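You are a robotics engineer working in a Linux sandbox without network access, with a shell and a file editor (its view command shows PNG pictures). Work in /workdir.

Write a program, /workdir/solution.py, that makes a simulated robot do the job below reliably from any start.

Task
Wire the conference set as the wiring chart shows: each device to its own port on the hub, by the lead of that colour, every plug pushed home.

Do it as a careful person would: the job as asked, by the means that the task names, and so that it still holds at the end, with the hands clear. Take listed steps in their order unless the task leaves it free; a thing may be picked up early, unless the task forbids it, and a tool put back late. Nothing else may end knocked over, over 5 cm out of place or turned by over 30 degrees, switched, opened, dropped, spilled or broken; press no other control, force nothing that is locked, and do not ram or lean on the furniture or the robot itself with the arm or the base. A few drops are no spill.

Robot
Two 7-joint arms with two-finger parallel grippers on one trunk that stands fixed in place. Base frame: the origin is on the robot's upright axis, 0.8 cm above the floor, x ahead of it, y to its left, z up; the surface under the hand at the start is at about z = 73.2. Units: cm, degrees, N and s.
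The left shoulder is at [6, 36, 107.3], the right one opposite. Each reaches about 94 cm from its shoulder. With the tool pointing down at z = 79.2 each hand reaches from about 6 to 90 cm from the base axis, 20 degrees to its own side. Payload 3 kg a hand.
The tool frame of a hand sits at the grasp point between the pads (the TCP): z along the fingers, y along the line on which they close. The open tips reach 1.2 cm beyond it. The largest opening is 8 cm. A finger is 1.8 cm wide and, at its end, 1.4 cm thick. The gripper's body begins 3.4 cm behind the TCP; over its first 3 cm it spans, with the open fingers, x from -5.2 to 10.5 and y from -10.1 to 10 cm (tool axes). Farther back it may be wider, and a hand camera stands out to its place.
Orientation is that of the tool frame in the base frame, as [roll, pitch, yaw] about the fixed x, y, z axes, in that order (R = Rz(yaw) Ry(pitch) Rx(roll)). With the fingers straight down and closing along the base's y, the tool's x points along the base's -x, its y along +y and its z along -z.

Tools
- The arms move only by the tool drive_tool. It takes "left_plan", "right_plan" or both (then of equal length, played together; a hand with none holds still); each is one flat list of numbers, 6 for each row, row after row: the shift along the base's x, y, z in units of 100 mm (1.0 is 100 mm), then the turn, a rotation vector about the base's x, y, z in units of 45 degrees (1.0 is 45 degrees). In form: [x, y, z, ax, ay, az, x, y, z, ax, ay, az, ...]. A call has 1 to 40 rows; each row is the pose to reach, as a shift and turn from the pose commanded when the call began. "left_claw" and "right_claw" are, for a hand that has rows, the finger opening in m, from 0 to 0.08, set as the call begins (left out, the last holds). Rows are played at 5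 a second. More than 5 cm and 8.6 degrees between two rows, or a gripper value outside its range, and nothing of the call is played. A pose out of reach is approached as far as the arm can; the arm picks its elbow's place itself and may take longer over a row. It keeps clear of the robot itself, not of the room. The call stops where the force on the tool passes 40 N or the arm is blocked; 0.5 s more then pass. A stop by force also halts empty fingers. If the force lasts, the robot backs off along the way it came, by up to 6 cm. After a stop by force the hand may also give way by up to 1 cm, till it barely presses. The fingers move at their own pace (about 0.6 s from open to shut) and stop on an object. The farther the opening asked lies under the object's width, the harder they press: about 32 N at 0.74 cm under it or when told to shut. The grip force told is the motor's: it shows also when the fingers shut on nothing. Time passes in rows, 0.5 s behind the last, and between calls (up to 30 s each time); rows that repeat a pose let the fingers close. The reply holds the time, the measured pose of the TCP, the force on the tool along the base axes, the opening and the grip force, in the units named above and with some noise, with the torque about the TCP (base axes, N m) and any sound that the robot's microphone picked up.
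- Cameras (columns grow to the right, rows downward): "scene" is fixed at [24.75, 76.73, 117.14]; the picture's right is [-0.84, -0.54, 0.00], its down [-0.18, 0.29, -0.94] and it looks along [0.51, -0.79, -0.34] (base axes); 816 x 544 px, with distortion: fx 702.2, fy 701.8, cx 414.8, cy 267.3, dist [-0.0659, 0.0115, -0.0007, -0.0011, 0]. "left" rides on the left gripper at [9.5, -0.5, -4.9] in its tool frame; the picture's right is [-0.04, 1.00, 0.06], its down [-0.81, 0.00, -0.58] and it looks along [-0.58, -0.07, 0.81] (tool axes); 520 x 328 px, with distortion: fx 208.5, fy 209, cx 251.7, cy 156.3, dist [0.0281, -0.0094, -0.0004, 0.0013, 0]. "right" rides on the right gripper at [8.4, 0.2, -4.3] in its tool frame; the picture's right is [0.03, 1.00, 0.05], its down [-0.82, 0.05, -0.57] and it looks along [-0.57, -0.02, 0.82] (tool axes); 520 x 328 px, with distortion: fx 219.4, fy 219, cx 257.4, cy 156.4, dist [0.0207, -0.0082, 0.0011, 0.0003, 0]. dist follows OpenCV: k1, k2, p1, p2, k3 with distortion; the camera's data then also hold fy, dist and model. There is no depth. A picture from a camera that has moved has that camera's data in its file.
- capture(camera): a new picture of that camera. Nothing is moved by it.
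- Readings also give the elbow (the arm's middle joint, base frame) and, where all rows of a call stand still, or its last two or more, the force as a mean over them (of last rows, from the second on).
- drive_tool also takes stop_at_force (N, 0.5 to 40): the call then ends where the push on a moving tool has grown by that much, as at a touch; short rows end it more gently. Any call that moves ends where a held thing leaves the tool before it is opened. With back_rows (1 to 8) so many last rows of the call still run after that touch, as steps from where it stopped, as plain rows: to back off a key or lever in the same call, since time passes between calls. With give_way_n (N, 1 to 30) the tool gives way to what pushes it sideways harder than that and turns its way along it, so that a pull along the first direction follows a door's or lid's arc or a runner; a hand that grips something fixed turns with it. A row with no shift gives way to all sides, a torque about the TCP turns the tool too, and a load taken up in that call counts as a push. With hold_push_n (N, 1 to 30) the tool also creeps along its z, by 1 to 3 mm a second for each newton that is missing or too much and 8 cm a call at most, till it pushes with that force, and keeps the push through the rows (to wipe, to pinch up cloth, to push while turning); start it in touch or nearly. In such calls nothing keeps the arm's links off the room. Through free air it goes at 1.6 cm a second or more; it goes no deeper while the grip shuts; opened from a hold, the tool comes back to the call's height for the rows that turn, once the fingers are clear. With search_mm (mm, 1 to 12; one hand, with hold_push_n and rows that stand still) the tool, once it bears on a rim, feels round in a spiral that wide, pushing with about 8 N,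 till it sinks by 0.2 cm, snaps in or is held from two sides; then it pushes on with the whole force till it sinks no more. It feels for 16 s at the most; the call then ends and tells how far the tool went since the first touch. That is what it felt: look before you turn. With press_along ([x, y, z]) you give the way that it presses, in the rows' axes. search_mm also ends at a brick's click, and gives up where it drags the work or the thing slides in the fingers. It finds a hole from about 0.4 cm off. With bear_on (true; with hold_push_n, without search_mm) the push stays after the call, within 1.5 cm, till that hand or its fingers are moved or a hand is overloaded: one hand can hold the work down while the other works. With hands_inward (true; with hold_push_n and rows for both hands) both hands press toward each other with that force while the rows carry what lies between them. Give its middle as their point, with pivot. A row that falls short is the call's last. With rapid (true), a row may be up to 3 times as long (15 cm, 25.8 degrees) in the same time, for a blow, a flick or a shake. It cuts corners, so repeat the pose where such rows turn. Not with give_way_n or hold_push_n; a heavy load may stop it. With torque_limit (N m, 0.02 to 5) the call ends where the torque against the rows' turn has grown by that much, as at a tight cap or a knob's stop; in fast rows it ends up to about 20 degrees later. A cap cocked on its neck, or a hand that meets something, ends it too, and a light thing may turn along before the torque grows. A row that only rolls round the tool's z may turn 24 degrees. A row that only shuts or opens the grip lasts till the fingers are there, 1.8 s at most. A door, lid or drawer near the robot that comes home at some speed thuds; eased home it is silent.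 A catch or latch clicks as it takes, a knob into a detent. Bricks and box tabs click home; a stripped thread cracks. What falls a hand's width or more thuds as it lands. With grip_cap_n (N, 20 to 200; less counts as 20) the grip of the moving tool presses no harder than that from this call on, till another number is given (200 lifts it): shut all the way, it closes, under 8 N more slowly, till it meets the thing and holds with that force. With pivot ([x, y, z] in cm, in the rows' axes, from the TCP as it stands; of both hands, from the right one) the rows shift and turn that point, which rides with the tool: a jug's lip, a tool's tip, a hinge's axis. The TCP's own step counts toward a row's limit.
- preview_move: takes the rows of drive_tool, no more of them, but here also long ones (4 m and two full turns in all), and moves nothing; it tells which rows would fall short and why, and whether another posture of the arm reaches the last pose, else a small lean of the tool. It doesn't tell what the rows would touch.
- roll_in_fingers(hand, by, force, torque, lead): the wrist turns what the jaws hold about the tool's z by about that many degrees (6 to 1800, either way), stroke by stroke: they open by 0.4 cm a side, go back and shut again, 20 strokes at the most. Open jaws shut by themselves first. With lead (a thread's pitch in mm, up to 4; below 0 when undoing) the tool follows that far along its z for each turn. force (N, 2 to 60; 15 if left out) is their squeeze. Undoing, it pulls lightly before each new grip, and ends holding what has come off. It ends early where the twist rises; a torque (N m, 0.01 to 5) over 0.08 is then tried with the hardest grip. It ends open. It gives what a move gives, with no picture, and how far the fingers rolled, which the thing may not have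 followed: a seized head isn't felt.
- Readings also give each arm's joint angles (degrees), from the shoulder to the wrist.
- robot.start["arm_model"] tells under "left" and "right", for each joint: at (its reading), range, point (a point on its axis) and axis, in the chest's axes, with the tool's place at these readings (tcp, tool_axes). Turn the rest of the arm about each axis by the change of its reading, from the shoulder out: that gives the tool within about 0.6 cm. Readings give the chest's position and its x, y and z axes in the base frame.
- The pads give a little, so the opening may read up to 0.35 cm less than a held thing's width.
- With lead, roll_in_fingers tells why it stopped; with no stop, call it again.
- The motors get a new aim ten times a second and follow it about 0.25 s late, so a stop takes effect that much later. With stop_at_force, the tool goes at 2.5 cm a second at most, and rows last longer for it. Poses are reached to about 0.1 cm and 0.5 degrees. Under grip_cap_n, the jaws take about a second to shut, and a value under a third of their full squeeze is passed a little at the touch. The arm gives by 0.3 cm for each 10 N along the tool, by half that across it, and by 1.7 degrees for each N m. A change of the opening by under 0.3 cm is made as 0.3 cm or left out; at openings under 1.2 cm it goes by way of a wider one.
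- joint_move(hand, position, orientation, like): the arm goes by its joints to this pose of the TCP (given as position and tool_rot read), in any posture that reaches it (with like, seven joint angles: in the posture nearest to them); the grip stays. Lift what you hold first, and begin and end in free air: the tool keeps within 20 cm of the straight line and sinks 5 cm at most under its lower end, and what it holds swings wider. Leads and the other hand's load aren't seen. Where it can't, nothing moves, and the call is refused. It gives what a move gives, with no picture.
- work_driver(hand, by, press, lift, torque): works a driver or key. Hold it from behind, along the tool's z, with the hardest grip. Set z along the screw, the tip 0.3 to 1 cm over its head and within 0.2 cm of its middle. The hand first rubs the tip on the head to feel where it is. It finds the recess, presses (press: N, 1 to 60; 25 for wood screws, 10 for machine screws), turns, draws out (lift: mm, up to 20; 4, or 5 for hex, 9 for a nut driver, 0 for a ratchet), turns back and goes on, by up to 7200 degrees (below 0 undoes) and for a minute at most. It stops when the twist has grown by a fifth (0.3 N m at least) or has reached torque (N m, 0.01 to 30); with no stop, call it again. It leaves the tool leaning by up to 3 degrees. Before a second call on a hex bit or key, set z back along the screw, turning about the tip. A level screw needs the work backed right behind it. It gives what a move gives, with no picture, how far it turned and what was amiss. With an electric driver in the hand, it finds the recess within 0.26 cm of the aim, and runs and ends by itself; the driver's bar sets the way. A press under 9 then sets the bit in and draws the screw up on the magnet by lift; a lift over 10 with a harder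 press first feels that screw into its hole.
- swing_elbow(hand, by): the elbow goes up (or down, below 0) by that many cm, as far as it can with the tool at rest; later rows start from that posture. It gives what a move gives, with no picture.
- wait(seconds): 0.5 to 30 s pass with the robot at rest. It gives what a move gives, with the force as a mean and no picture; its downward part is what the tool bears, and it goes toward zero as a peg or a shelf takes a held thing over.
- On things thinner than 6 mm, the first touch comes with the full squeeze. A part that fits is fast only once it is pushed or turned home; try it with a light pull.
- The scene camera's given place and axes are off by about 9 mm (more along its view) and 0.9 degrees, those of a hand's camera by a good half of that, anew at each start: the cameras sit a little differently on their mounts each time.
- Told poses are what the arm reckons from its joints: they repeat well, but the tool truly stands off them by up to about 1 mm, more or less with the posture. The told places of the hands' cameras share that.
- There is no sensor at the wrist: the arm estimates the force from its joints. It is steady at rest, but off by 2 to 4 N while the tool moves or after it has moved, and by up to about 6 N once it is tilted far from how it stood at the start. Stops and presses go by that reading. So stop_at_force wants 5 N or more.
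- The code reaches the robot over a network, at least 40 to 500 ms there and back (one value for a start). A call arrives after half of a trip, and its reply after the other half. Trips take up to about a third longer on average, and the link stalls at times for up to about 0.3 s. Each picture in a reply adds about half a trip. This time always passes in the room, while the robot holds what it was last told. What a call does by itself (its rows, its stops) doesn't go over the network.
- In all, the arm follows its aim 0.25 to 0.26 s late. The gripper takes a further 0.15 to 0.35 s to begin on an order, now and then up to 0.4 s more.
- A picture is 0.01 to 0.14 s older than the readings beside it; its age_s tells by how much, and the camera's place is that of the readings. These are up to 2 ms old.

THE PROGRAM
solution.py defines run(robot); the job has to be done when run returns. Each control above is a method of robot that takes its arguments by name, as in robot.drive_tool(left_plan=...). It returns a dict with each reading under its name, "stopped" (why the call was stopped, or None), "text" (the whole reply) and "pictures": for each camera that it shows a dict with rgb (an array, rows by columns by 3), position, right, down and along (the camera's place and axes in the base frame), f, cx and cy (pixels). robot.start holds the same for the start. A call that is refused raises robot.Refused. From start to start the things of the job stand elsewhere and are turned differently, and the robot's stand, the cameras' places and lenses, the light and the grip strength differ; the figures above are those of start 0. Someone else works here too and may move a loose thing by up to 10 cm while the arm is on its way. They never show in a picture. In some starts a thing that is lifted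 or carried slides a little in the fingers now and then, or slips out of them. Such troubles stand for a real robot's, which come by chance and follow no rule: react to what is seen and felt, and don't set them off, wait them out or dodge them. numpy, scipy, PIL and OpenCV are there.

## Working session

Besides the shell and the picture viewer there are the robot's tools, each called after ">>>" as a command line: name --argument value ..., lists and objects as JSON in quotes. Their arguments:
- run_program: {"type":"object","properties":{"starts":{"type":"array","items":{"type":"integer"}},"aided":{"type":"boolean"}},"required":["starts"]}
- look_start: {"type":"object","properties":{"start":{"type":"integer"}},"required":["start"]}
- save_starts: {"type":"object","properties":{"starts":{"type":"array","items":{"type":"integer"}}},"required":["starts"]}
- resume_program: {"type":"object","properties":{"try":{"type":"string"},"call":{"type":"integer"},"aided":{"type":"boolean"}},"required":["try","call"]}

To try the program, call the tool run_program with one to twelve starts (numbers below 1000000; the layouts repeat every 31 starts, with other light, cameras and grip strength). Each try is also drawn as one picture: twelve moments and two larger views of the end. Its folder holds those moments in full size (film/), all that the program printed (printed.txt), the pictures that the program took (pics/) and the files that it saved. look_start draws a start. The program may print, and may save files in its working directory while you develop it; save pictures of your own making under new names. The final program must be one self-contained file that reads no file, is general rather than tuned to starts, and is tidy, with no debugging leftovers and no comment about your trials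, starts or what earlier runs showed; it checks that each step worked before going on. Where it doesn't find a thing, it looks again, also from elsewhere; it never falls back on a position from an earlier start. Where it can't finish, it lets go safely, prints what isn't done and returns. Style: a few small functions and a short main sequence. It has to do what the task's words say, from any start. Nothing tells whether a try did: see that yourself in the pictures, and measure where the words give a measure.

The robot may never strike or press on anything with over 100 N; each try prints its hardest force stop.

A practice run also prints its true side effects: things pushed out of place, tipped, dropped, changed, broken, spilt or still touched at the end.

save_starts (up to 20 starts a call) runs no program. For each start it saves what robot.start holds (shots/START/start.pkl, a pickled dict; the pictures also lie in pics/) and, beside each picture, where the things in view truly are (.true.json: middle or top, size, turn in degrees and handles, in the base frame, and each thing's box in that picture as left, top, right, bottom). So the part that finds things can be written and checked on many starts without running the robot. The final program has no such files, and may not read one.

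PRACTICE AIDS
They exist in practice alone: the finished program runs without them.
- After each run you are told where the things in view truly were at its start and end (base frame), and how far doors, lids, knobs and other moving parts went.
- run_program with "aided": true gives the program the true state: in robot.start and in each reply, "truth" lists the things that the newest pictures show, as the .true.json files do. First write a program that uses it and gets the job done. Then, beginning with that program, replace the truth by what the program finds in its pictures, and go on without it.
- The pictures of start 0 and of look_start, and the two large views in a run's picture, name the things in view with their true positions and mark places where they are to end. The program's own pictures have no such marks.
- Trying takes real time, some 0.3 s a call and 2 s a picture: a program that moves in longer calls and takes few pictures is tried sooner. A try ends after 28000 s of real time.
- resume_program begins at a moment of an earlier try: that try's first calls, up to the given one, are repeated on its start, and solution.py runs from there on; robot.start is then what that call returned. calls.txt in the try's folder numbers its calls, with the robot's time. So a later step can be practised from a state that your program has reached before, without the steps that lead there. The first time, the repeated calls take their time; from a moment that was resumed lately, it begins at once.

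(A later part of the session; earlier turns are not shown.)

View /workdir/tmp/a.png

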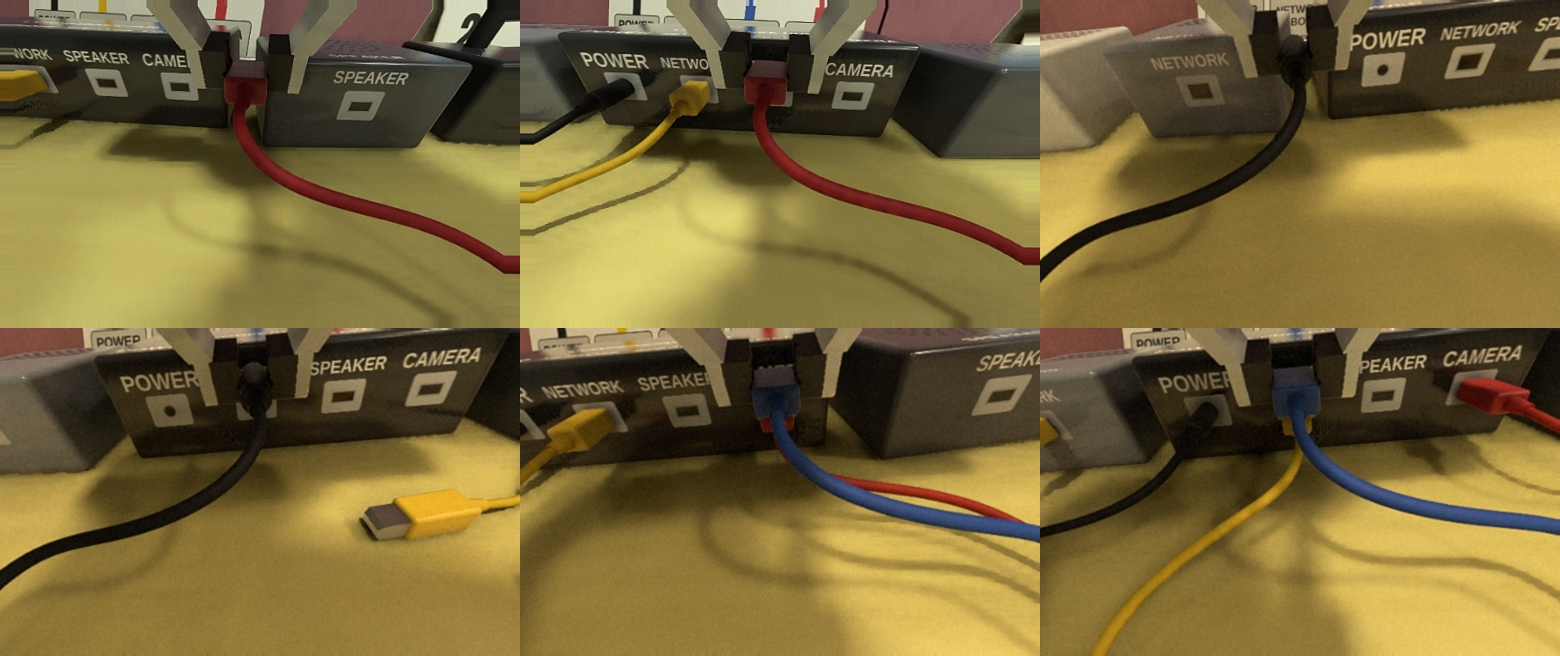

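```bash
cd /workdir && cat build.sh && wc -l src/* && cat src/a_geometry.py src/b_camera.py
```

```text
#!/bin/bash
cd /workdir; cat src/[a-m]_*.py > sol.py
if [ "$1" = final ]; then grep -v '^ *note(' sol.py > solution.py; else cat sol.py src/z_dev.py $1 > solution.py; fi
python3 -m py_compile solution.py
  103 src/a_geometry.py
  115 src/b_camera.py
   99 src/c_ports.py
  157 src/d_leads.py
  144 src/e_hands.py
  105 src/f_setup.py
  138 src/g_plugs.py
   52 src/h_insert.py
  112 src/i_main.py
   61 src/z_dev.py
 1086 total
"""Wire the conference set: each device to its port on the hub, by the lead of that colour.

Units are cm, degrees and N. A pose is a 4 x 4 matrix in the base frame, with x ahead and z up:
  hand  at the TCP, x pointing away from its camera, the fingers along -z
  plug  in the middle of its body, x toward its metal tip
  box   at the foot of its front face, x into the box
  desk  on the table's front edge, x toward the boxes
"""
import itertools
from collections import namedtuple
from contextlib import suppress

import cv2
import numpy as np
from numpy.linalg import inv, norm
from scipy.optimize import least_squares
from scipy.spatial.transform import Rotation

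# ---------------------------------------------------------------- the set

Lead = namedtuple("Lead", "label device width height tip hole")
LEADS = {  # the wiring chart, and the size of each lead's plugs and sockets
    "black": Lead("POWER", "power", 1.2, 1.2, 1.0, (0.64, 0.64)),
    "yellow": Lead("NETWORK", "network", 1.5, 1.3, 1.3, (1.3, 0.9)),
    "blue": Lead("SPEAKER", "speaker", 1.7, 1.1, 0.9, (1.3, 0.55)),
    "red": Lead("CAMERA", "camera", 1.7, 1.1, 0.9, (1.3, 0.55)),
}
Box = namedtuple("Box", "width height shade ports")
BOXES = {  # shade: brightness of the case against a socket's plate; ports: offset to the left
    "hub": Box(23, 6.6, 0.3, {"black": 8.1, "yellow": 2.7, "blue": -2.7, "red": -8.1}),
    "network": Box(10, 6.2, 0.7, {"yellow": 0}),
    "power": Box(9, 6.2, 1.15, {"black": 0}),
    "speaker": Box(12, 6.0, 0.45, {"blue": 0}),
    "camera": Box(9, 6.0, 0.3, {"red": 0}),
}
BOX_DEPTH = 11.0
PORT_HEIGHT = 3.4
PLATE = (2.55, 1.95)
BODY = 3.0  # length of a plug's body
SPAN = 35.0  # between the plugs of a lead that is being dragged

SIDES = {"left": 1, "right": -1}
UP = np.array([0.0, 0.0, 1.0])


class Setback(Exception):
    """A step did not work as planned."""


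# ---------------------------------------------------------------- geometry

def pose(point, yaw=0.0, pitch=0.0, roll=0.0):
    """A positive pitch raises the x axis."""
    matrix = np.eye(4)
    matrix[:3, :3] = Rotation.from_euler("ZYX", [yaw, -pitch, roll], degrees=True).as_matrix()
    matrix[:3, 3] = point
    return matrix


def shift(x=0.0, y=0.0, z=0.0):
    matrix = np.eye(4)
    matrix[:3, 3] = x, y, z
    return matrix


def origin(frame):
    return frame[:3, 3]


def place(frame, points):
    return np.asarray(points) @ frame[:3, :3].T + frame[:3, 3]


def within(points, frame, xs, ys, zs=(-np.inf, np.inf)):
    local, (low, high) = place(inv(frame), points), np.transpose([xs, ys, zs])
    return ((local > low) & (local < high)).all(-1)


def bearing(vector):
    return np.degrees(np.arctan2(vector[1], vector[0]))


def heading(frame):
    return bearing(frame[:3, 0])


def lattice(xs, ys, zs):
    """All points with these coordinates; axes of a single value are dropped."""
    return np.stack(np.meshgrid(xs, ys, zs, indexing="ij"), -1).astype(float).squeeze()


def corners(xs, ys, zs):
    return lattice(xs, ys, zs).reshape(-1, 3)


def steps(low, high, step):
    return np.arange(low, high + step / 2, step)


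def disc(radius):
    return cv2.getStructuringElement(cv2.MORPH_ELLIPSE, (2 * round(radius) + 1,) * 2)


# ---------------------------------------------------------------- cameras

def told_pose(picture):
    matrix = shift(*picture["position"])
    axes = np.column_stack([picture["right"], picture["down"], picture["along"]])
    matrix[:3, :3] = Rotation.from_matrix(axes).as_matrix()
    return matrix


class View:
    """An undistorted picture of a hand camera; `seen` marks what the fingers leave free."""

    def __init__(self, picture, hand, mount, gap):
        self.picture, self.hand, self.gap = picture, hand, gap
        self.camera = hand @ mount
        self.lens = np.array([[picture["f"], 0, picture["cx"]],
                              [0, picture.get("fy", picture["f"]), picture["cy"]], [0, 0, 1]])
        self.projection = self.lens @ inv(self.camera)[:3]
        rgb = np.asarray(picture["rgb"], np.uint8)
        maps = cv2.initUndistortRectifyMap(self.lens, np.array(picture.get("dist", [0.0] * 5)), None,
                                           self.lens, rgb.shape[1::-1], cv2.CV_32FC1)
        self.rgb = cv2.remap(rgb, *maps, cv2.INTER_CUBIC, borderMode=cv2.BORDER_REPLICATE).astype(np.float32)
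        self.grey = self.rgb.mean(2)
        self.seen = cv2.remap(np.ones_like(self.grey), *maps, cv2.INTER_NEAREST)
        for side in (1, -1):
            for part in (corners((-1, 1), (-0.05, 1.5), (-1.05, 0.7)),
                         np.r_[corners((-1, 1), (0.7, 1.5), 0.4), corners((-1.2, 1.2), (0.9, 3), (2.2, 4))]):
                self.cover(self.seen, place(hand, (part + (0, gap / 2, 0)) * (1, side, 1)))
        self.cover(self.seen, place(hand, corners((-2, 2), (-10, 10), (3.3, 6))))

    def project(self, points):
        image = place(self.projection, points)
        return (image[..., :2] / np.maximum(image[..., 2:], 0.5)).astype(np.float32)

    def sample(self, image, points):
        return cv2.remap(image, self.project(points), None, cv2.INTER_LINEAR)

    def cover(self, mask, points):
        """Clear the mask where the convex body with these corners shows."""
        cv2.fillConvexPoly(mask, cv2.convexHull(self.project(points).round().astype(np.int32)), 0)


def matched_rays(views):
    """Features seen in two views each: both views' numbers and both rays in camera axes."""
    sift, found, pairs = cv2.SIFT_create(contrastThreshold=0.02, enable_precise_upscale=True), [], []
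    for view in views:
        mask = cv2.erode(view.seen, disc(5)).astype(np.uint8)
        points, looks = sift.detectAndCompute(view.grey.astype(np.uint8), mask)
        rays = np.array([(*point.pt, 1) for point in points]).reshape(-1, 3) @ inv(view.lens).T
        found.append((rays / norm(rays, axis=1, keepdims=True), looks))
    for i, j in itertools.combinations([k for k in range(len(views)) if len(found[k][0]) > 1], 2):
        for best, second in cv2.BFMatcher().knnMatch(found[i][1], found[j][1], 2):
            if best.distance < 0.75 * second.distance:
                pairs.append((i, j, found[i][0][best.queryIdx], found[j][0][best.trainIdx]))
    if len(pairs) < 50:
        raise Setback("too little is in view to calibrate a camera")
    return map(np.array, zip(*pairs))


def steepest_rise(positions, profile):
    slope = np.gradient(profile)
    near = abs(positions - positions[slope.argmax()]) < 0.12
    return np.average(positions, weights=near * np.maximum(slope - 0.4 * slope.max(), 1e-9))


def pad_corners(views):
    """The pads' outer lower corners in the hand frame, and the pixels at which they show."""
    view, still = views[0], np.median([view.grey for view in views], axis=0)
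    span, points, pixels = steps(-0.25, 0.25, 0.01), [], []
    pattern = np.pad(np.zeros((14, 28), np.float32), ((0, 7), (7, 0)), constant_values=1)
    for side in (1, -1):
        corner = np.array([-0.9, side * (view.gap / 2 + 0.92), -0.94])
        around = corner + lattice(0, side * steps(-1.6, 1.25, 0.05), steps(-1.25, 2.3, 0.05))
        match = cv2.matchTemplate(np.log(view.sample(still, place(view.hand, around)) + 5), pattern, cv2.TM_CCOEFF)
        rough = around[14:, 7:][np.unravel_index(match.argmax(), match.shape)]
        across = lattice(0, side * span, steps(0.4, 1.0, 0.05))
        down = lattice(0, side * steps(-0.65, -0.25, 0.05), -span)
        out = steepest_rise(span, view.sample(still, place(view.hand, rough + across)).mean(1))
        low = steepest_rise(span, view.sample(still, place(view.hand, rough + down)).mean(0))
        points.append(corner)
        pixels.append(view.project(place(view.hand, rough + (0, side * out, -low))))
    return np.array(points), np.array(pixels)


def fit_mount(views):
    """The camera's true pose on its hand, from features of the room and from the finger pads."""
    first, second, rays_a, rays_b = matched_rays(views)
    hands = np.array([view.hand for view in views])
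    told = inv(views[0].hand) @ views[0].camera

    def mount(x):
        return told @ pose(x[:3], *x[3:])

    def ray_misses(x):
        cameras = hands @ mount(x)
        a = np.einsum("nij,nj->ni", cameras[first, :3, :3], rays_a)
        b = np.einsum("nij,nj->ni", cameras[second, :3, :3], rays_b)
        base = cameras[second, :3, 3] - cameras[first, :3, 3]
        scale = np.hypot(norm(np.cross(base, a), axis=1), norm(np.cross(base, b), axis=1))
        return views[0].lens[0, 0] * (np.cross(base, a) * b).sum(1) / (scale + 1e-9)

    def pad_misses(x):
        image = place(views[0].lens @ inv(mount(x))[:3], pads)
        miss = image[:, :2] / image[:, 2:] - pixels
        return np.r_[8 * miss.mean(0), 2 * (miss[0] - miss[1])]

    x = np.zeros(6)
    for tolerance in (4, 1.5, 0.5):
        x = least_squares(ray_misses, x, loss="cauchy", f_scale=tolerance).x
    pads, pixels = pad_corners([View(view.picture, view.hand, mount(x), view.gap) for view in views])
    for tolerance in (1.5, 1, 0.6, 0.6):
        weight = 1 / (1 + (ray_misses(x) / tolerance) ** 2)
        x = least_squares(lambda x: np.r_[weight * ray_misses(x), pad_misses(x)], x).x
    return mount(x)
```

```bash
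cd /workdir && cat src/c_ports.py src/d_leads.py
```

```text
# ---------------------------------------------------------------- finding boxes and their ports

def socket_layers(colour, y, z, blur):
    """How far plate and hole cover the points (y, z) round a socket's middle."""
    def rounded(size, radius):
        dy, dz = abs(y) - size[0] / 2 + radius, abs(z) - size[1] / 2 + radius
        outside = np.hypot(np.maximum(dy, 0), np.maximum(dz, 0)) + np.minimum(np.maximum(dy, dz), 0) - radius
        return 0.5 - 0.5 * np.tanh(outside / blur)
    return rounded(PLATE, 0.2), rounded(LEADS[colour].hole, 0.32 if colour == "black" else 0.02)


def label_layer(text, y, z):
    """How far the lettering covers the points (y, z) round a label's middle."""
    canvas = np.zeros((60, 200), np.uint8)
    cv2.putText(canvas, text, (15, 40), cv2.FONT_HERSHEY_SIMPLEX, 1, 255, 3)
    left, top, width, height = cv2.boundingRect(canvas)
    columns = left + width * (0.5 - y / 4.42) - 0.5
    rows = top + height * (0.5 - z * len(text) / 4.4) - 0.5
    canvas = cv2.GaussianBlur(canvas.astype(np.float32) / 255, (0, 0), 2)
    return cv2.remap(canvas, columns.astype(np.float32), rows.astype(np.float32), cv2.INTER_LINEAR)


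def face_pattern(name, y, z):
    box = BOXES[name]
    pattern = np.full(y.shape, box.shade)
    for colour, offset in box.ports.items():
        plate, hole = socket_layers(colour, y - offset, z - PORT_HEIGHT, 0.08)
        ink = 0.4 if box.shade > 1 else 1.15
        pattern += (1 - box.shade) * plate - 0.72 * hole
        pattern += (ink - box.shade) * label_layer(LEADS[colour].label, y - offset, z - 5.1)
    return pattern.astype(np.float32)


def fine_detail(image, seen):
    """The logarithm of the image without its shading; zero where it is not seen."""
    image = np.log(image + 6) * seen
    shading = cv2.blur(image, (15, 15)) / (cv2.blur(seen, (15, 15)) + 1e-4)
    return cv2.GaussianBlur((image - shading) * seen, (0, 0), 0.8)


def search_box(views, name, guess, ahead, aside, rise, turn):
    """Search round a guess for the box's lettered front: its pose and how well it matches."""
    cell, half = 0.125, max(BOXES[name].ports.values()) + 2.8
    face = lattice(0, steps(-half, half, cell), steps(1.9, 5.7, cell))
    pattern = 100 * face_pattern(name, face[..., 1], face[..., 2])
    pattern = fine_detail(pattern, np.ones_like(pattern))
    strip = lattice(0, steps(aside[0] - half, aside[1] + half, cell), steps(1.9 - rise, 5.7 + rise, cell))
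    best = guess, -1.0
    for x, yaw in itertools.product(steps(*ahead, 0.7), steps(-turn, turn, 4 if name == "hub" else 8)):
        frame = guess @ pose((x, np.mean(aside), 0), yaw) @ shift(y=-np.mean(aside))
        points, scores = place(frame, strip), []
        for view in views:
            seen = (view.sample(view.seen, points) > 0.99).astype(np.float32)
            detail = fine_detail(view.sample(view.grey, points), seen)
            energy = cv2.matchTemplate(detail ** 2 + 1e-3, np.ones_like(pattern), cv2.TM_CCORR)
            scores.append(cv2.matchTemplate(detail, pattern, cv2.TM_CCORR) / np.sqrt(energy) / norm(pattern))
        score = np.mean(scores, axis=0)
        if score.max() > best[1]:
            i, j = np.unravel_index(score.argmax(), score.shape)
            best = frame @ shift(0, aside[0] + i * cell, j * cell - rise), score.max()
    return best


def refine_box(views, name, guess, colours):
    """Fit plates and holes of these open ports: the box's pose and how well they match."""
    patch = lattice(0, steps(-1.65, 1.65, 0.05), steps(-1.3, 1.3, 0.05))
    y, z = patch[..., 1], patch[..., 2]
    ports = {colour: patch + (0, BOXES[name].ports[colour], PORT_HEIGHT) for colour in colours}

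    def sightings(frame, blur):
        for view, (colour, points) in itertools.product(views, ports.items()):
            seen = view.sample(cv2.erode(view.seen, disc(3)), place(frame, points)) > 0.99
            plate, hole = socket_layers(colour, y, z, blur)
            if seen.mean() > 0.6 and seen[hole > 0.5].mean() > 0.9:
                shading = np.linalg.qr(np.stack([y ** 0, y, z], -1)[seen])[0]
                model = np.linalg.qr(np.stack([y ** 0, y, z, plate, hole], -1)[seen])[0]
                yield view, points, seen, shading, model

    def unexplained(frame, view, points, seen, shading, model):
        grey = view.sample(view.grey, place(frame, points))[seen]
        return (grey - model @ (grey @ model)) / (np.std(grey - shading @ (grey @ shading)) + 0.1)

    def misfit(x):
        frame = guess @ pose(x[:3], 10 * x[3])
        return np.concatenate([unexplained(frame, *sighting) for sighting in found] + [x])

    def slopes(x):
        return np.array([misfit(x + step) - misfit(x - step) for step in 0.02 * np.eye(4)]).T / 0.04

    x = np.zeros(4)
    for blur in (0.2, 0.08):
        found = list(sightings(guess @ pose(x[:3], 10 * x[3]), blur))
        if len({id(sighting[0]) for sighting in found}) < 2:
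            return guess, 0.0
        x = least_squares(misfit, x, slopes, loss="soft_l1", f_scale=0.4, xtol=1e-3, max_nfev=25).x
    frame = guess @ pose(x[:3], 10 * x[3])
    return frame, np.median([1 - np.mean(unexplained(frame, *sighting) ** 2) for sighting in found])



# ---------------------------------------------------------------- finding the table and the leads

CELL = 0.15
GRID = lattice(steps(0.7, 34, CELL), steps(-62, 62, CELL), 0.45)
ON_TABLE = (1, 1, 0.05, 10, 2, 1)  # how freely a plug may lie: x, y, z, yaw, pitch, roll
IN_HAND = (0.2, 0.05, 0.3, 0.5, 8, 0.5)


def find_desk(views, guess):
    """The table's front edge: the strongest straight change of colour near the guess."""
    strip, best = lattice(steps(-14, 14, 0.25), steps(-40, 40, 1), 0), (guess, 0.0)
    for yaw in steps(-24, 24, 0.5):
        frame, change = guess @ pose((0, 0, 0), yaw), 0
        for view in views:
            seen = view.sample(view.seen, place(frame, strip)) > 0.99
            light = np.log(view.sample(view.rgb, place(frame, strip)) + 6)
            change += (np.clip(light[3:] - light[:-3], -0.3, 0.3) * (seen[3:] & seen[:-3])[..., None]).sum(1)
        strength = norm(change, axis=1)
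        if strength.max() > best[1]:
            best = frame @ shift(strip[strength.argmax(), 0, 0] + 0.4), strength.max()
    return best[0]


def lead_colours(rgb, seen):
    """Where a top view shows each lead's colour, judged against the table round about."""
    def peaks(strength, least):
        return (strength > least) & (strength > 0.4 * cv2.dilate(strength, disc(4)))

    rgb = cv2.GaussianBlur(rgb, (0, 0), 0.7)
    table = cv2.medianBlur(np.where(seen[..., None], rgb, np.median(rgb[seen], axis=0)).astype(np.uint8), 51)
    red, green, blue = cv2.split(np.log((rgb + 3) / (table + 3.0)))
    dark = cv2.morphologyEx(np.log(rgb[..., :2].max(2) * seen + 3), cv2.MORPH_BLACKHAT, disc(1.2 / CELL))
    masks = {"red": peaks(red - green, np.maximum(0.22, 0.7 * (green - blue))),
             "blue": peaks(blue - red, np.maximum(0.4, -0.8 * green))}
    other = cv2.dilate((masks["red"] | masks["blue"]).astype(np.uint8), disc(1)) > 0
    masks["yellow"] = peaks(red - blue, np.maximum(0.3, 2 * (red - green))) & (red > -0.45) & ~other
    masks["black"] = peaks(dark, 0.5) & ~other & ~masks["yellow"]
    return masks


class Survey:
    """A map of the leads on the table, put together from several views."""

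    def __init__(self, views, desk, solids):
        self.desk, self.views, self.points = desk, views, place(desk, GRID)
        self.masks = {colour: np.zeros(GRID.shape[:2], bool) for colour in LEADS}
        self.source, nearest = np.zeros(GRID.shape[:2], int), np.full(GRID.shape[:2], np.inf)
        for number, view in enumerate(views):
            free = view.seen.copy()
            for frame, *extent in solids:
                view.cover(free, place(frame, corners(*extent)))
            seen = view.sample(cv2.erode(free, disc(2)), self.points) > 0.99
            distance = np.where(seen, norm(self.points - origin(view.camera), axis=2), np.inf)
            for colour, mask in lead_colours(view.sample(view.rgb, self.points), seen).items():
                self.masks[colour] = np.where(distance < nearest, mask, self.masks[colour])
            self.source[distance < nearest] = number
            nearest = np.minimum(nearest, distance)
        self.hidden = np.isinf(nearest)
        for colour, mask in self.masks.items():
            _, labels, stats, _ = cv2.connectedComponentsWithStats(mask.astype(np.uint8))
            self.masks[colour] = mask & (stats[labels, cv2.CC_STAT_AREA] * CELL ** 2 > 0.5)

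    def others(self, colour, plug=None):
        """Where the other leads lie. This plug's metal tip, which mirrors any colour, is left out."""
        mask = np.any([mask for other, mask in self.masks.items() if other != colour], axis=0)
        return mask if plug is None else mask & ~within(self.points, plug, (-2.5, 3.3), (-1.15, 1.15))

    def plugs(self, colour):
        """Poses of what looks like a plug of this colour with its cable, the likeliest first."""
        lead, span = LEADS[colour], steps(-4.2, 4.2, CELL)
        image = np.where(self.masks[colour], 1, 0.4 * (self.others(colour) | self.hidden)).astype(np.float32)
        yaws, scores = steps(0, 350, 10), []
        for yaw in yaws:
            x, y, _ = np.moveaxis(place(pose((0, 0, 0), -yaw), lattice(span, span, 0)), -1, 0)
            edge = np.maximum(abs(x) - BODY / 2, abs(y) - lead.width / 2)
            tail = (abs(y) < 0.3) & (abs(x) > BODY / 2) & (abs(x) < 4)
            parts = ((1, (edge < 0) & (abs(y) > 0.25)), (-1, (edge > 0.25) & (edge < 0.7) & (abs(y) > 0.6)),
                     (0.3, tail & (x < 0)), (-0.3, tail & (x > 0)))
            scores.append(cv2.filter2D(image, -1, sum(weight * part / part.sum() for weight, part in parts)))
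        score, turn, found = np.max(scores, axis=0), np.argmax(scores, axis=0), []
        while score.max() > 0.65:
            cell = np.unravel_index(score.argmax(), score.shape)
            guess = self.desk @ pose((*GRID[cell][:2], lead.height / 2), yaws[turn[cell]])
            plug, match = fit_plug([self.views[self.source[cell]]], colour, guess, ON_TABLE, 0.6)
            if score.max() + match > 1.45:
                found.append(plug)
            score[norm(GRID - GRID[cell], axis=2) < 5] = 0
        return found


TINTS = {"red": (1, -1, 0), "blue": (-1, 0, 1), "yellow": (2, 0, -2), "black": (0, -1, 0)}


def plug_outline(view, colour, frame):
    """Points on the body's outline, in the plug's frame, and their outward normals in the picture."""
    lead = LEADS[colour]
    half = np.array([BODY, lead.width, lead.height]) / 2
    if colour == "black":
        turns = np.radians(steps(0, 340, 20))
        shape = np.array([(x, np.cos(turn), np.sin(turn)) for x in (-1, 1) for turn in turns])
        shape = np.concatenate([shape * (half - bevel) for bevel in ((0.08, 0, 0), (0, 0.08, 0.08))])
    else:
        shape = np.concatenate([corners(*[(-1, 1)] * 3) * (half - bevel) for bevel in 0.08 * (1 - np.eye(3))])
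    pixels = view.project(place(frame, shape))
    hull, points, normals = cv2.convexHull(pixels, returnPoints=False).ravel(), [], []
    for a, b in zip(hull, np.roll(hull, -1)):
        side = pixels[b] - pixels[a]
        count = round(min(norm(side), 60) / 2)
        points += [shape[a] + (k + 0.5) / count * (shape[b] - shape[a]) for k in range(count)]
        normals += [np.array([side[1], -side[0]]) / max(norm(side), 1)] * count
    return np.reshape(points, (-1, 3)), np.reshape(normals, (-1, 2))


def plug_edges(view, colour, frame, reach):
    """For each outline point in sight, the nearest clear edge of that colour and its clearness."""
    points, normals = plug_outline(view, colour, frame)
    reach = max(2.0, reach * view.lens[0, 0] / norm(origin(frame) - origin(view.camera)))
    offsets = steps(-reach - 2.5, reach + 2.5, 0.5)
    pixels = view.project(place(frame, points))
    lines = (pixels[:, None] + offsets[:, None] * normals[:, None]).astype(np.float32)
    rgb = cv2.remap(cv2.GaussianBlur(view.rgb, (0, 0), 0.8), lines, None, cv2.INTER_CUBIC)
    tint = np.log(np.maximum(rgb, 0) + 4) @ TINTS[colour]
    clear = np.clip((tint[:, :-10] - tint[:, 10:] - 0.15) / 0.3, 0, 1)
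    strength = clear * norm(np.gradient(np.sqrt(np.maximum(rgb, 0)), axis=1), axis=2)[:, 5:-5]
    best = (strength * (1 - 0.5 * (offsets[5:-5] / reach) ** 2)).argmax(1)
    weights = strength ** 2 * (abs(np.arange(strength.shape[1]) - best[:, None]) <= 3) + 1e-12
    edges = pixels + normals * (weights @ offsets[5:-5] / weights.sum(1))[:, None]
    clear = clear[np.arange(len(best)), best]
    seen = cv2.remap(view.seen, (edges + 2 * normals)[None].astype(np.float32), None, cv2.INTER_NEAREST)[0] > 0
    used = seen if colour == "black" else seen | (clear > 0.5)
    return points[used], normals[used], edges[used], clear[used]


def fit_plug(views, colour, guess, spread, reach):
    """Fit the body's outline: the plug's pose and the share of the outline that is confirmed.

    `spread` is the guess's uncertainty in x, y, z, yaw, pitch and roll.
    """
    def misses(x):
        frame = guess @ pose(x[:3] * spread[:3], *x[3:] * spread[3:])
        return np.concatenate([((view.project(place(frame, points)) - edges) * normals).sum(1)
                               for view, (points, normals, edges, _) in zip(views, found)])

    x, frame = np.zeros(6), guess
    for share in (1, 1, 0.6, 0.4, 0.2, 0.1, 0.1):
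        found = [plug_edges(view, colour, frame, share * reach) for view in views]
        clear = np.concatenate([sighting[3] for sighting in found])
        if clear.sum() < 6:
            return guess, 0.0
        for tolerance in np.array([8, 4, 2, 2]) * share + 0.5:
            slopes = np.array([misses(x + step) - misses(x - step) for step in 0.1 * np.eye(6)]).T / 0.2
            weight = 0.5 * clear / (1 + (misses(x) / tolerance) ** 2) / tolerance ** 2
            x = x - np.linalg.solve(weight * slopes.T @ slopes + np.eye(6), weight * slopes.T @ misses(x) + x)
        frame = guess @ pose(x[:3] * spread[:3], *x[3:] * spread[3:])
    return frame, np.mean(clear * (abs(misses(x)) < 1.2))
```

```bash
cd /workdir && cat src/e_hands.py src/f_setup.py
```

```text
# ---------------------------------------------------------------- hands

LEAN = 14.0  # of the fingers toward a plug's tip: it lengthens the reach and keeps the hand off the boxes
STIFFNESS = 65.0  # of an arm across the fingers, N/cm


class Rig:
    """The robot, its newest readings and what is known of the table."""

    def __init__(self, robot):
        self.robot, self.reply = robot, robot.start
        self.hands = [Hand(self, name) for name in SIDES]
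        self.desk, self.boxes, self.survey = shift(52, 10, 74), {}, None
        self.plugged, self.doubted = set(), set()

    def hand_for(self, *frames):
        """The hand that reaches all these poses more easily, if any does."""
        hand = max(self.hands, key=lambda hand: min(map(hand.spare_reach, frames)))
        return hand if min(map(hand.spare_reach, frames)) > 0 else None

    def on_desk(self, frame):
        return place(inv(self.desk), origin(frame))

    def seat(self, colour, name):
        """The pose of a plug that is home in this box."""
        return self.boxes[name] @ shift(-BODY / 2, BOXES[name].ports[colour], PORT_HEIGHT)

    def solids(self):
        """Boxes and seated plugs, each as a frame with its extent in x, y and z."""
        found = [(self.seat(*port), (-2.6, 1.6), (-1, 1), (-0.7, 0.7)) for port in self.plugged]
        for name, frame in self.boxes.items():
            half = BOXES[name].width / 2 + 0.2
            found.append((frame, (-0.2, BOX_DEPTH), (-half, half), (0, BOXES[name].height + 0.2)))
            if name == "camera":
                found.append((frame, (3.3, 9), (-4, 4), (0, 15)))
        return found

    def has_room(self, frame, gap):
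        """Whether a hand can come down to this pose without touching a box or a seated plug."""
        fingers = [corners((-1.2, 0, 1.2), np.array([0.5, 1, -0.5, -1]) * (gap / 2 + thick), z)
                   for thick, z in ((1.8, (-0.5, 0.5)), (2.7, (1.5, 2.5)))]
        body = corners((-2.3, 0, 2.3), np.linspace(-10.6, 10.6, 15), (3.4, 6))
        front = corners(5.4, (-3, 0, 3), (5, 8))
        camera = corners((-12.5, -10.5, -8.5), (-2.5, 0, 2.5), (3.3, 4.6, 6))
        points = place(frame, np.concatenate([*fingers, body, front, camera]))
        return not any(within(points, *solid).any() for solid in self.solids())


class Hand:
    def __init__(self, rig, name):
        self.rig, self.name, self.side = rig, name, SIDES[name]
        self.resting, self.taken_at = False, None
        self.shoulder = np.array([6, 36 * self.side, 107.3])
        self.mount = self.told_mount = inv(self.pose) @ told_pose(rig.reply["pictures"][name])

    def reading(self, key):
        return np.array(self.rig.reply[f"{self.name}_{key}"])

    @property
    def pose(self):
        roll, pitch, yaw = self.reading("tool_rot")
        return pose(self.reading("position"), yaw, -pitch, roll) @ np.diag([-1, 1, -1, 1])

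    @property
    def gap(self):
        return float(self.reading("finger_gap"))

    def coordinates(self, frame):
        """x, y, z, yaw, pitch and roll, with the yaw wound to the range of the wrist."""
        yaw, pitch, roll = Rotation.from_matrix(frame[:3, :3]).as_euler("ZYX", degrees=True)
        middle = self.easy_yaw(frame)
        return np.r_[origin(frame), middle + (yaw - middle + 180) % 360 - 180, -pitch, roll]

    def easy_yaw(self, frame):
        return bearing(origin(frame) - self.shoulder) - 45 * self.side

    def spare_reach(self, frame):
        """How far the arm is from its limits at this pose; below zero it is out of reach."""
        arm = origin(frame) + 20.7 * frame[:3, 2] - self.shoulder
        along = arm @ frame[:3, 2]
        twist = abs(self.coordinates(frame)[3] - self.easy_yaw(frame))
        return min(71.3 - np.hypot(along, np.sqrt(arm @ arm - along ** 2) - 8.8), (152 - twist) / 2)

    def look(self):
        picture = self.rig.robot.capture(camera=self.name)["pictures"][self.name]
        return View(picture, told_pose(picture) @ inv(self.told_mount), self.mount, self.gap)

    def drive(self, rows, gap=None, guard=None, **orders):
        """Play rows of shifts and turns; tells whether a force or an obstacle stopped them."""
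        orders[f"{self.name}_plan"] = (np.array(rows) / (10, 10, 10, 45, 45, 45)).ravel().tolist()
        if gap is not None:
            orders[f"{self.name}_claw"] = gap / 100
        if guard is not None:
            orders["stop_at_force"] = float(guard)
        try:
            self.rig.reply = self.rig.robot.drive_tool(**orders)
        except self.rig.robot.Refused as refusal:
            raise Setback(f"a move was refused: {refusal}") from None
        return self.rig.reply["stopped"] is not None

    def set_gap(self, gap):
        self.drive(np.zeros((2, 6)), gap)

    def nudge(self, vector, pace, guard=None):
        """Shift the aim, whatever the hand is pressing on; `pace` is the length of a row."""
        shares = np.linspace(0, 1, int(norm(vector) / pace) + 2)[1:]
        return self.drive(np.outer(shares, np.r_[vector, 0, 0, 0]), guard=guard)

    def path(self, frames, pace):
        """Short steps on straight lines from the present pose through these."""
        path = []
        for a, b in itertools.pairwise(map(self.coordinates, (self.pose, *frames))):
            count = int(max(norm((b - a)[:3]) / pace, norm((b - a)[3:]) / 7.5)) + 1
            path += [pose(point[:3], *point[3:]) for point in np.linspace(a, b, count + 1)[1:]]
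        return path

    def move(self, *frames, pace=4.0, gap=None, guard=None):
        self.resting, path = False, self.path(frames, pace)
        for first in range(0, len(path), 22):
            start = self.pose
            rows = [np.r_[origin(frame) - origin(start),
                          Rotation.from_matrix(frame[:3, :3] @ start[:3, :3].T).as_rotvec(degrees=True)]
                    for frame in path[first:first + 22]]
            if self.drive(rows + rows[-1:], gap, guard):
                raise Setback(f"the {self.name} hand met something")
        if norm(origin(self.pose) - origin(frames[-1])) > 1.5:
            raise Setback(f"the {self.name} hand fell short")

    def aloft(self, frame):
        return shift(z=max(0, origin(self.rig.desk)[2] + 18 - origin(frame)[2])) @ frame

    def travel(self, frame, gap=None):
        """Send the other hand aside and go to this pose over the top of everything."""
        for other in self.rig.hands:
            if other is not self:
                other.rest()
        self.move(self.aloft(self.pose), self.aloft(frame), frame, gap=gap)

    def rest(self):
        if not self.resting:
            self.move(self.aloft(self.pose), shift(40, 46 * self.side, origin(self.rig.desk)[2] + 28))
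            self.resting = True


# ---------------------------------------------------------------- getting to know the table

def calibrate(hand):
    """Look about from several poses and fit the camera's mount; returns the corrected views."""
    stations = [shift(0, 8 + 18 * hand.side) @ pose(point, *angles) for point, angles in (
        ((58, 8, 93), (-35, 5, 0)), ((60, 8, 93), (0, 0, -25)), ((62, 0, 93), (0, -22, 0)),
        ((60, -8, 93), (0, 0, 25)), ((58, -8, 93), (35, 5, 0)), ((60, 0, 91), (0, 28, 0)),
        ((56, 0, 85), (0, 5, 0)))]
    hand.travel(stations[0], gap=3)
    views = []
    for station in stations:
        hand.move(station)
        views.append(hand.look())
    hand.mount = fit_mount(views)
    return [View(view.picture, view.hand, hand.mount, view.gap) for view in views]


def locate_box(rig, name, along, doubt):
    """Find the box that stands about `along` to the left of the desk's middle."""
    for aside in (0, 5, -5, 10, -10):
        stations = [rig.desk @ pose((x, along + aside + y, z), 0, LEAN) for x, y, z in ((10, 2, 10), (12.5, -2, 8))]
        hand, views = rig.hand_for(*stations), []
        if hand is None:
            continue
        hand.travel(stations[0], gap=8)
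        for station in stations:
            hand.move(station)
            views.append(hand.look())
        guess = rig.desk @ shift(22, along + aside)
        guess, score = search_box(views, name, guess, (-7, 5), (-doubt, doubt), 0.5, 32)
        frame, match = refine_box(views, name, guess, [colour for colour in BOXES[name].ports
                                                       if (colour, name) not in rig.plugged])
        note("box", name, frame, score, match)
        if score > 0.5 and match > 0.88:
            rig.boxes[name] = frame
            return
    raise Setback(f"the {name} box was not found")


def locate_everything(rig):
    left, right = (calibrate(hand) for hand in rig.hands)
    desk = find_desk(left[1:4] + right[1:4], rig.desk)
    hub, _ = search_box([left[0], left[6], right[4], right[6]], "hub", desk @ shift(22), (-7, 5), (-32, 32), 2, 16)
    desk = find_desk(left[1:4] + right[1:4], desk @ shift(0, *place(inv(desk), origin(hub))[1:]))
    rig.desk = desk
    locate_box(rig, "hub", 0, 14)
    rig.desk = desk @ shift(0, *place(inv(desk), origin(rig.boxes["hub"]))[1:])
    for name, along in (("speaker", -20), ("camera", -34), ("power", 34), ("network", 20)):
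        locate_box(rig, name, along, 7)
    rig.desk[2, 3] = np.median([origin(frame)[2] for frame in rig.boxes.values()])


def back_hub(rig):
    """Slide the hub against the rail behind it, so that it stands firm when plugs are pushed in."""
    x, y, _ = rig.on_desk(rig.boxes["hub"])
    start, ahead = rig.desk @ pose((x - 2.8, y, 4.4), 0, LEAN + 3), rig.desk[:3, 0]
    hand, stops = max(rig.hands, key=lambda hand: hand.spare_reach(start)), 0
    hand.travel(start, gap=8)
    for _ in range(30):
        stops += hand.nudge(0.33 * ahead, 0.1, guard=20)
        face = rig.on_desk(hand.pose)[0] + 1.15
        if stops > 2 or face > x + 4.2 or -hand.reading("wrist_force") @ ahead > 26:
            break
    note("push", face - x, hand.reading("wrist_force"), stops)
    hand.nudge(-2 * ahead, 1)
    locate_box(rig, "hub", y, 4)


def look_down(rig, places):
    views = []
    for x, y in places if rig.hands[1].resting else places[::-1]:
        for station in (rig.desk @ pose((x - back, y, 22), 0, back - 10) for back in (0, 5, 10)):
            if hand := rig.hand_for(station):
                hand.travel(station, gap=8)
                views.append(hand.look())
                break
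    return views


def is_seated(rig, views, colour, name):
    seat = rig.seat(colour, name)
    near = sorted(views, key=lambda view: norm(origin(view.camera) - origin(seat)))[:2]
    fits = [fit_plug([view], colour, seat, (0.5, 0.3, 0.05, 3, 1, 1), 0.5) for view in near]
    note("seated", colour, name, *[v for plug, match in fits for v in (origin(inv(seat) @ plug)[:2], match)])
    return max(match for _, match in fits) > 0.3


def survey(rig):
    """Map the leads, unless none was touched since; looks from more places if a plug is missing."""
    if rig.survey:
        return rig.survey
    views = []
    for places in ([(10, 33), (10, 11), (10, -11), (10, -33)], [(22, 50), (3, 22), (3, 0), (3, -22), (22, -50)]):
        views += look_down(rig, places)
        rig.plugged = {port for port in rig.plugged if is_seated(rig, views, *port)}
        found = Survey(views, rig.desk, rig.solids())
        free_ends = {colour: 2 - sum(colour in port for port in rig.plugged) for colour in LEADS}
        found.loose = {colour: found.plugs(colour)[:ends] for colour, ends in free_ends.items() if ends}
        note("loose", *[f"{c[:3]} {rig.on_desk(p)[:2].round().astype(int)} {heading(inv(rig.desk) @ p):.0f}" for c in found.loose for p in found.loose[c]])
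        if all(len(plugs) == free_ends[colour] for colour, plugs in found.loose.items()):
            break
    rig.survey = found
    return found
```

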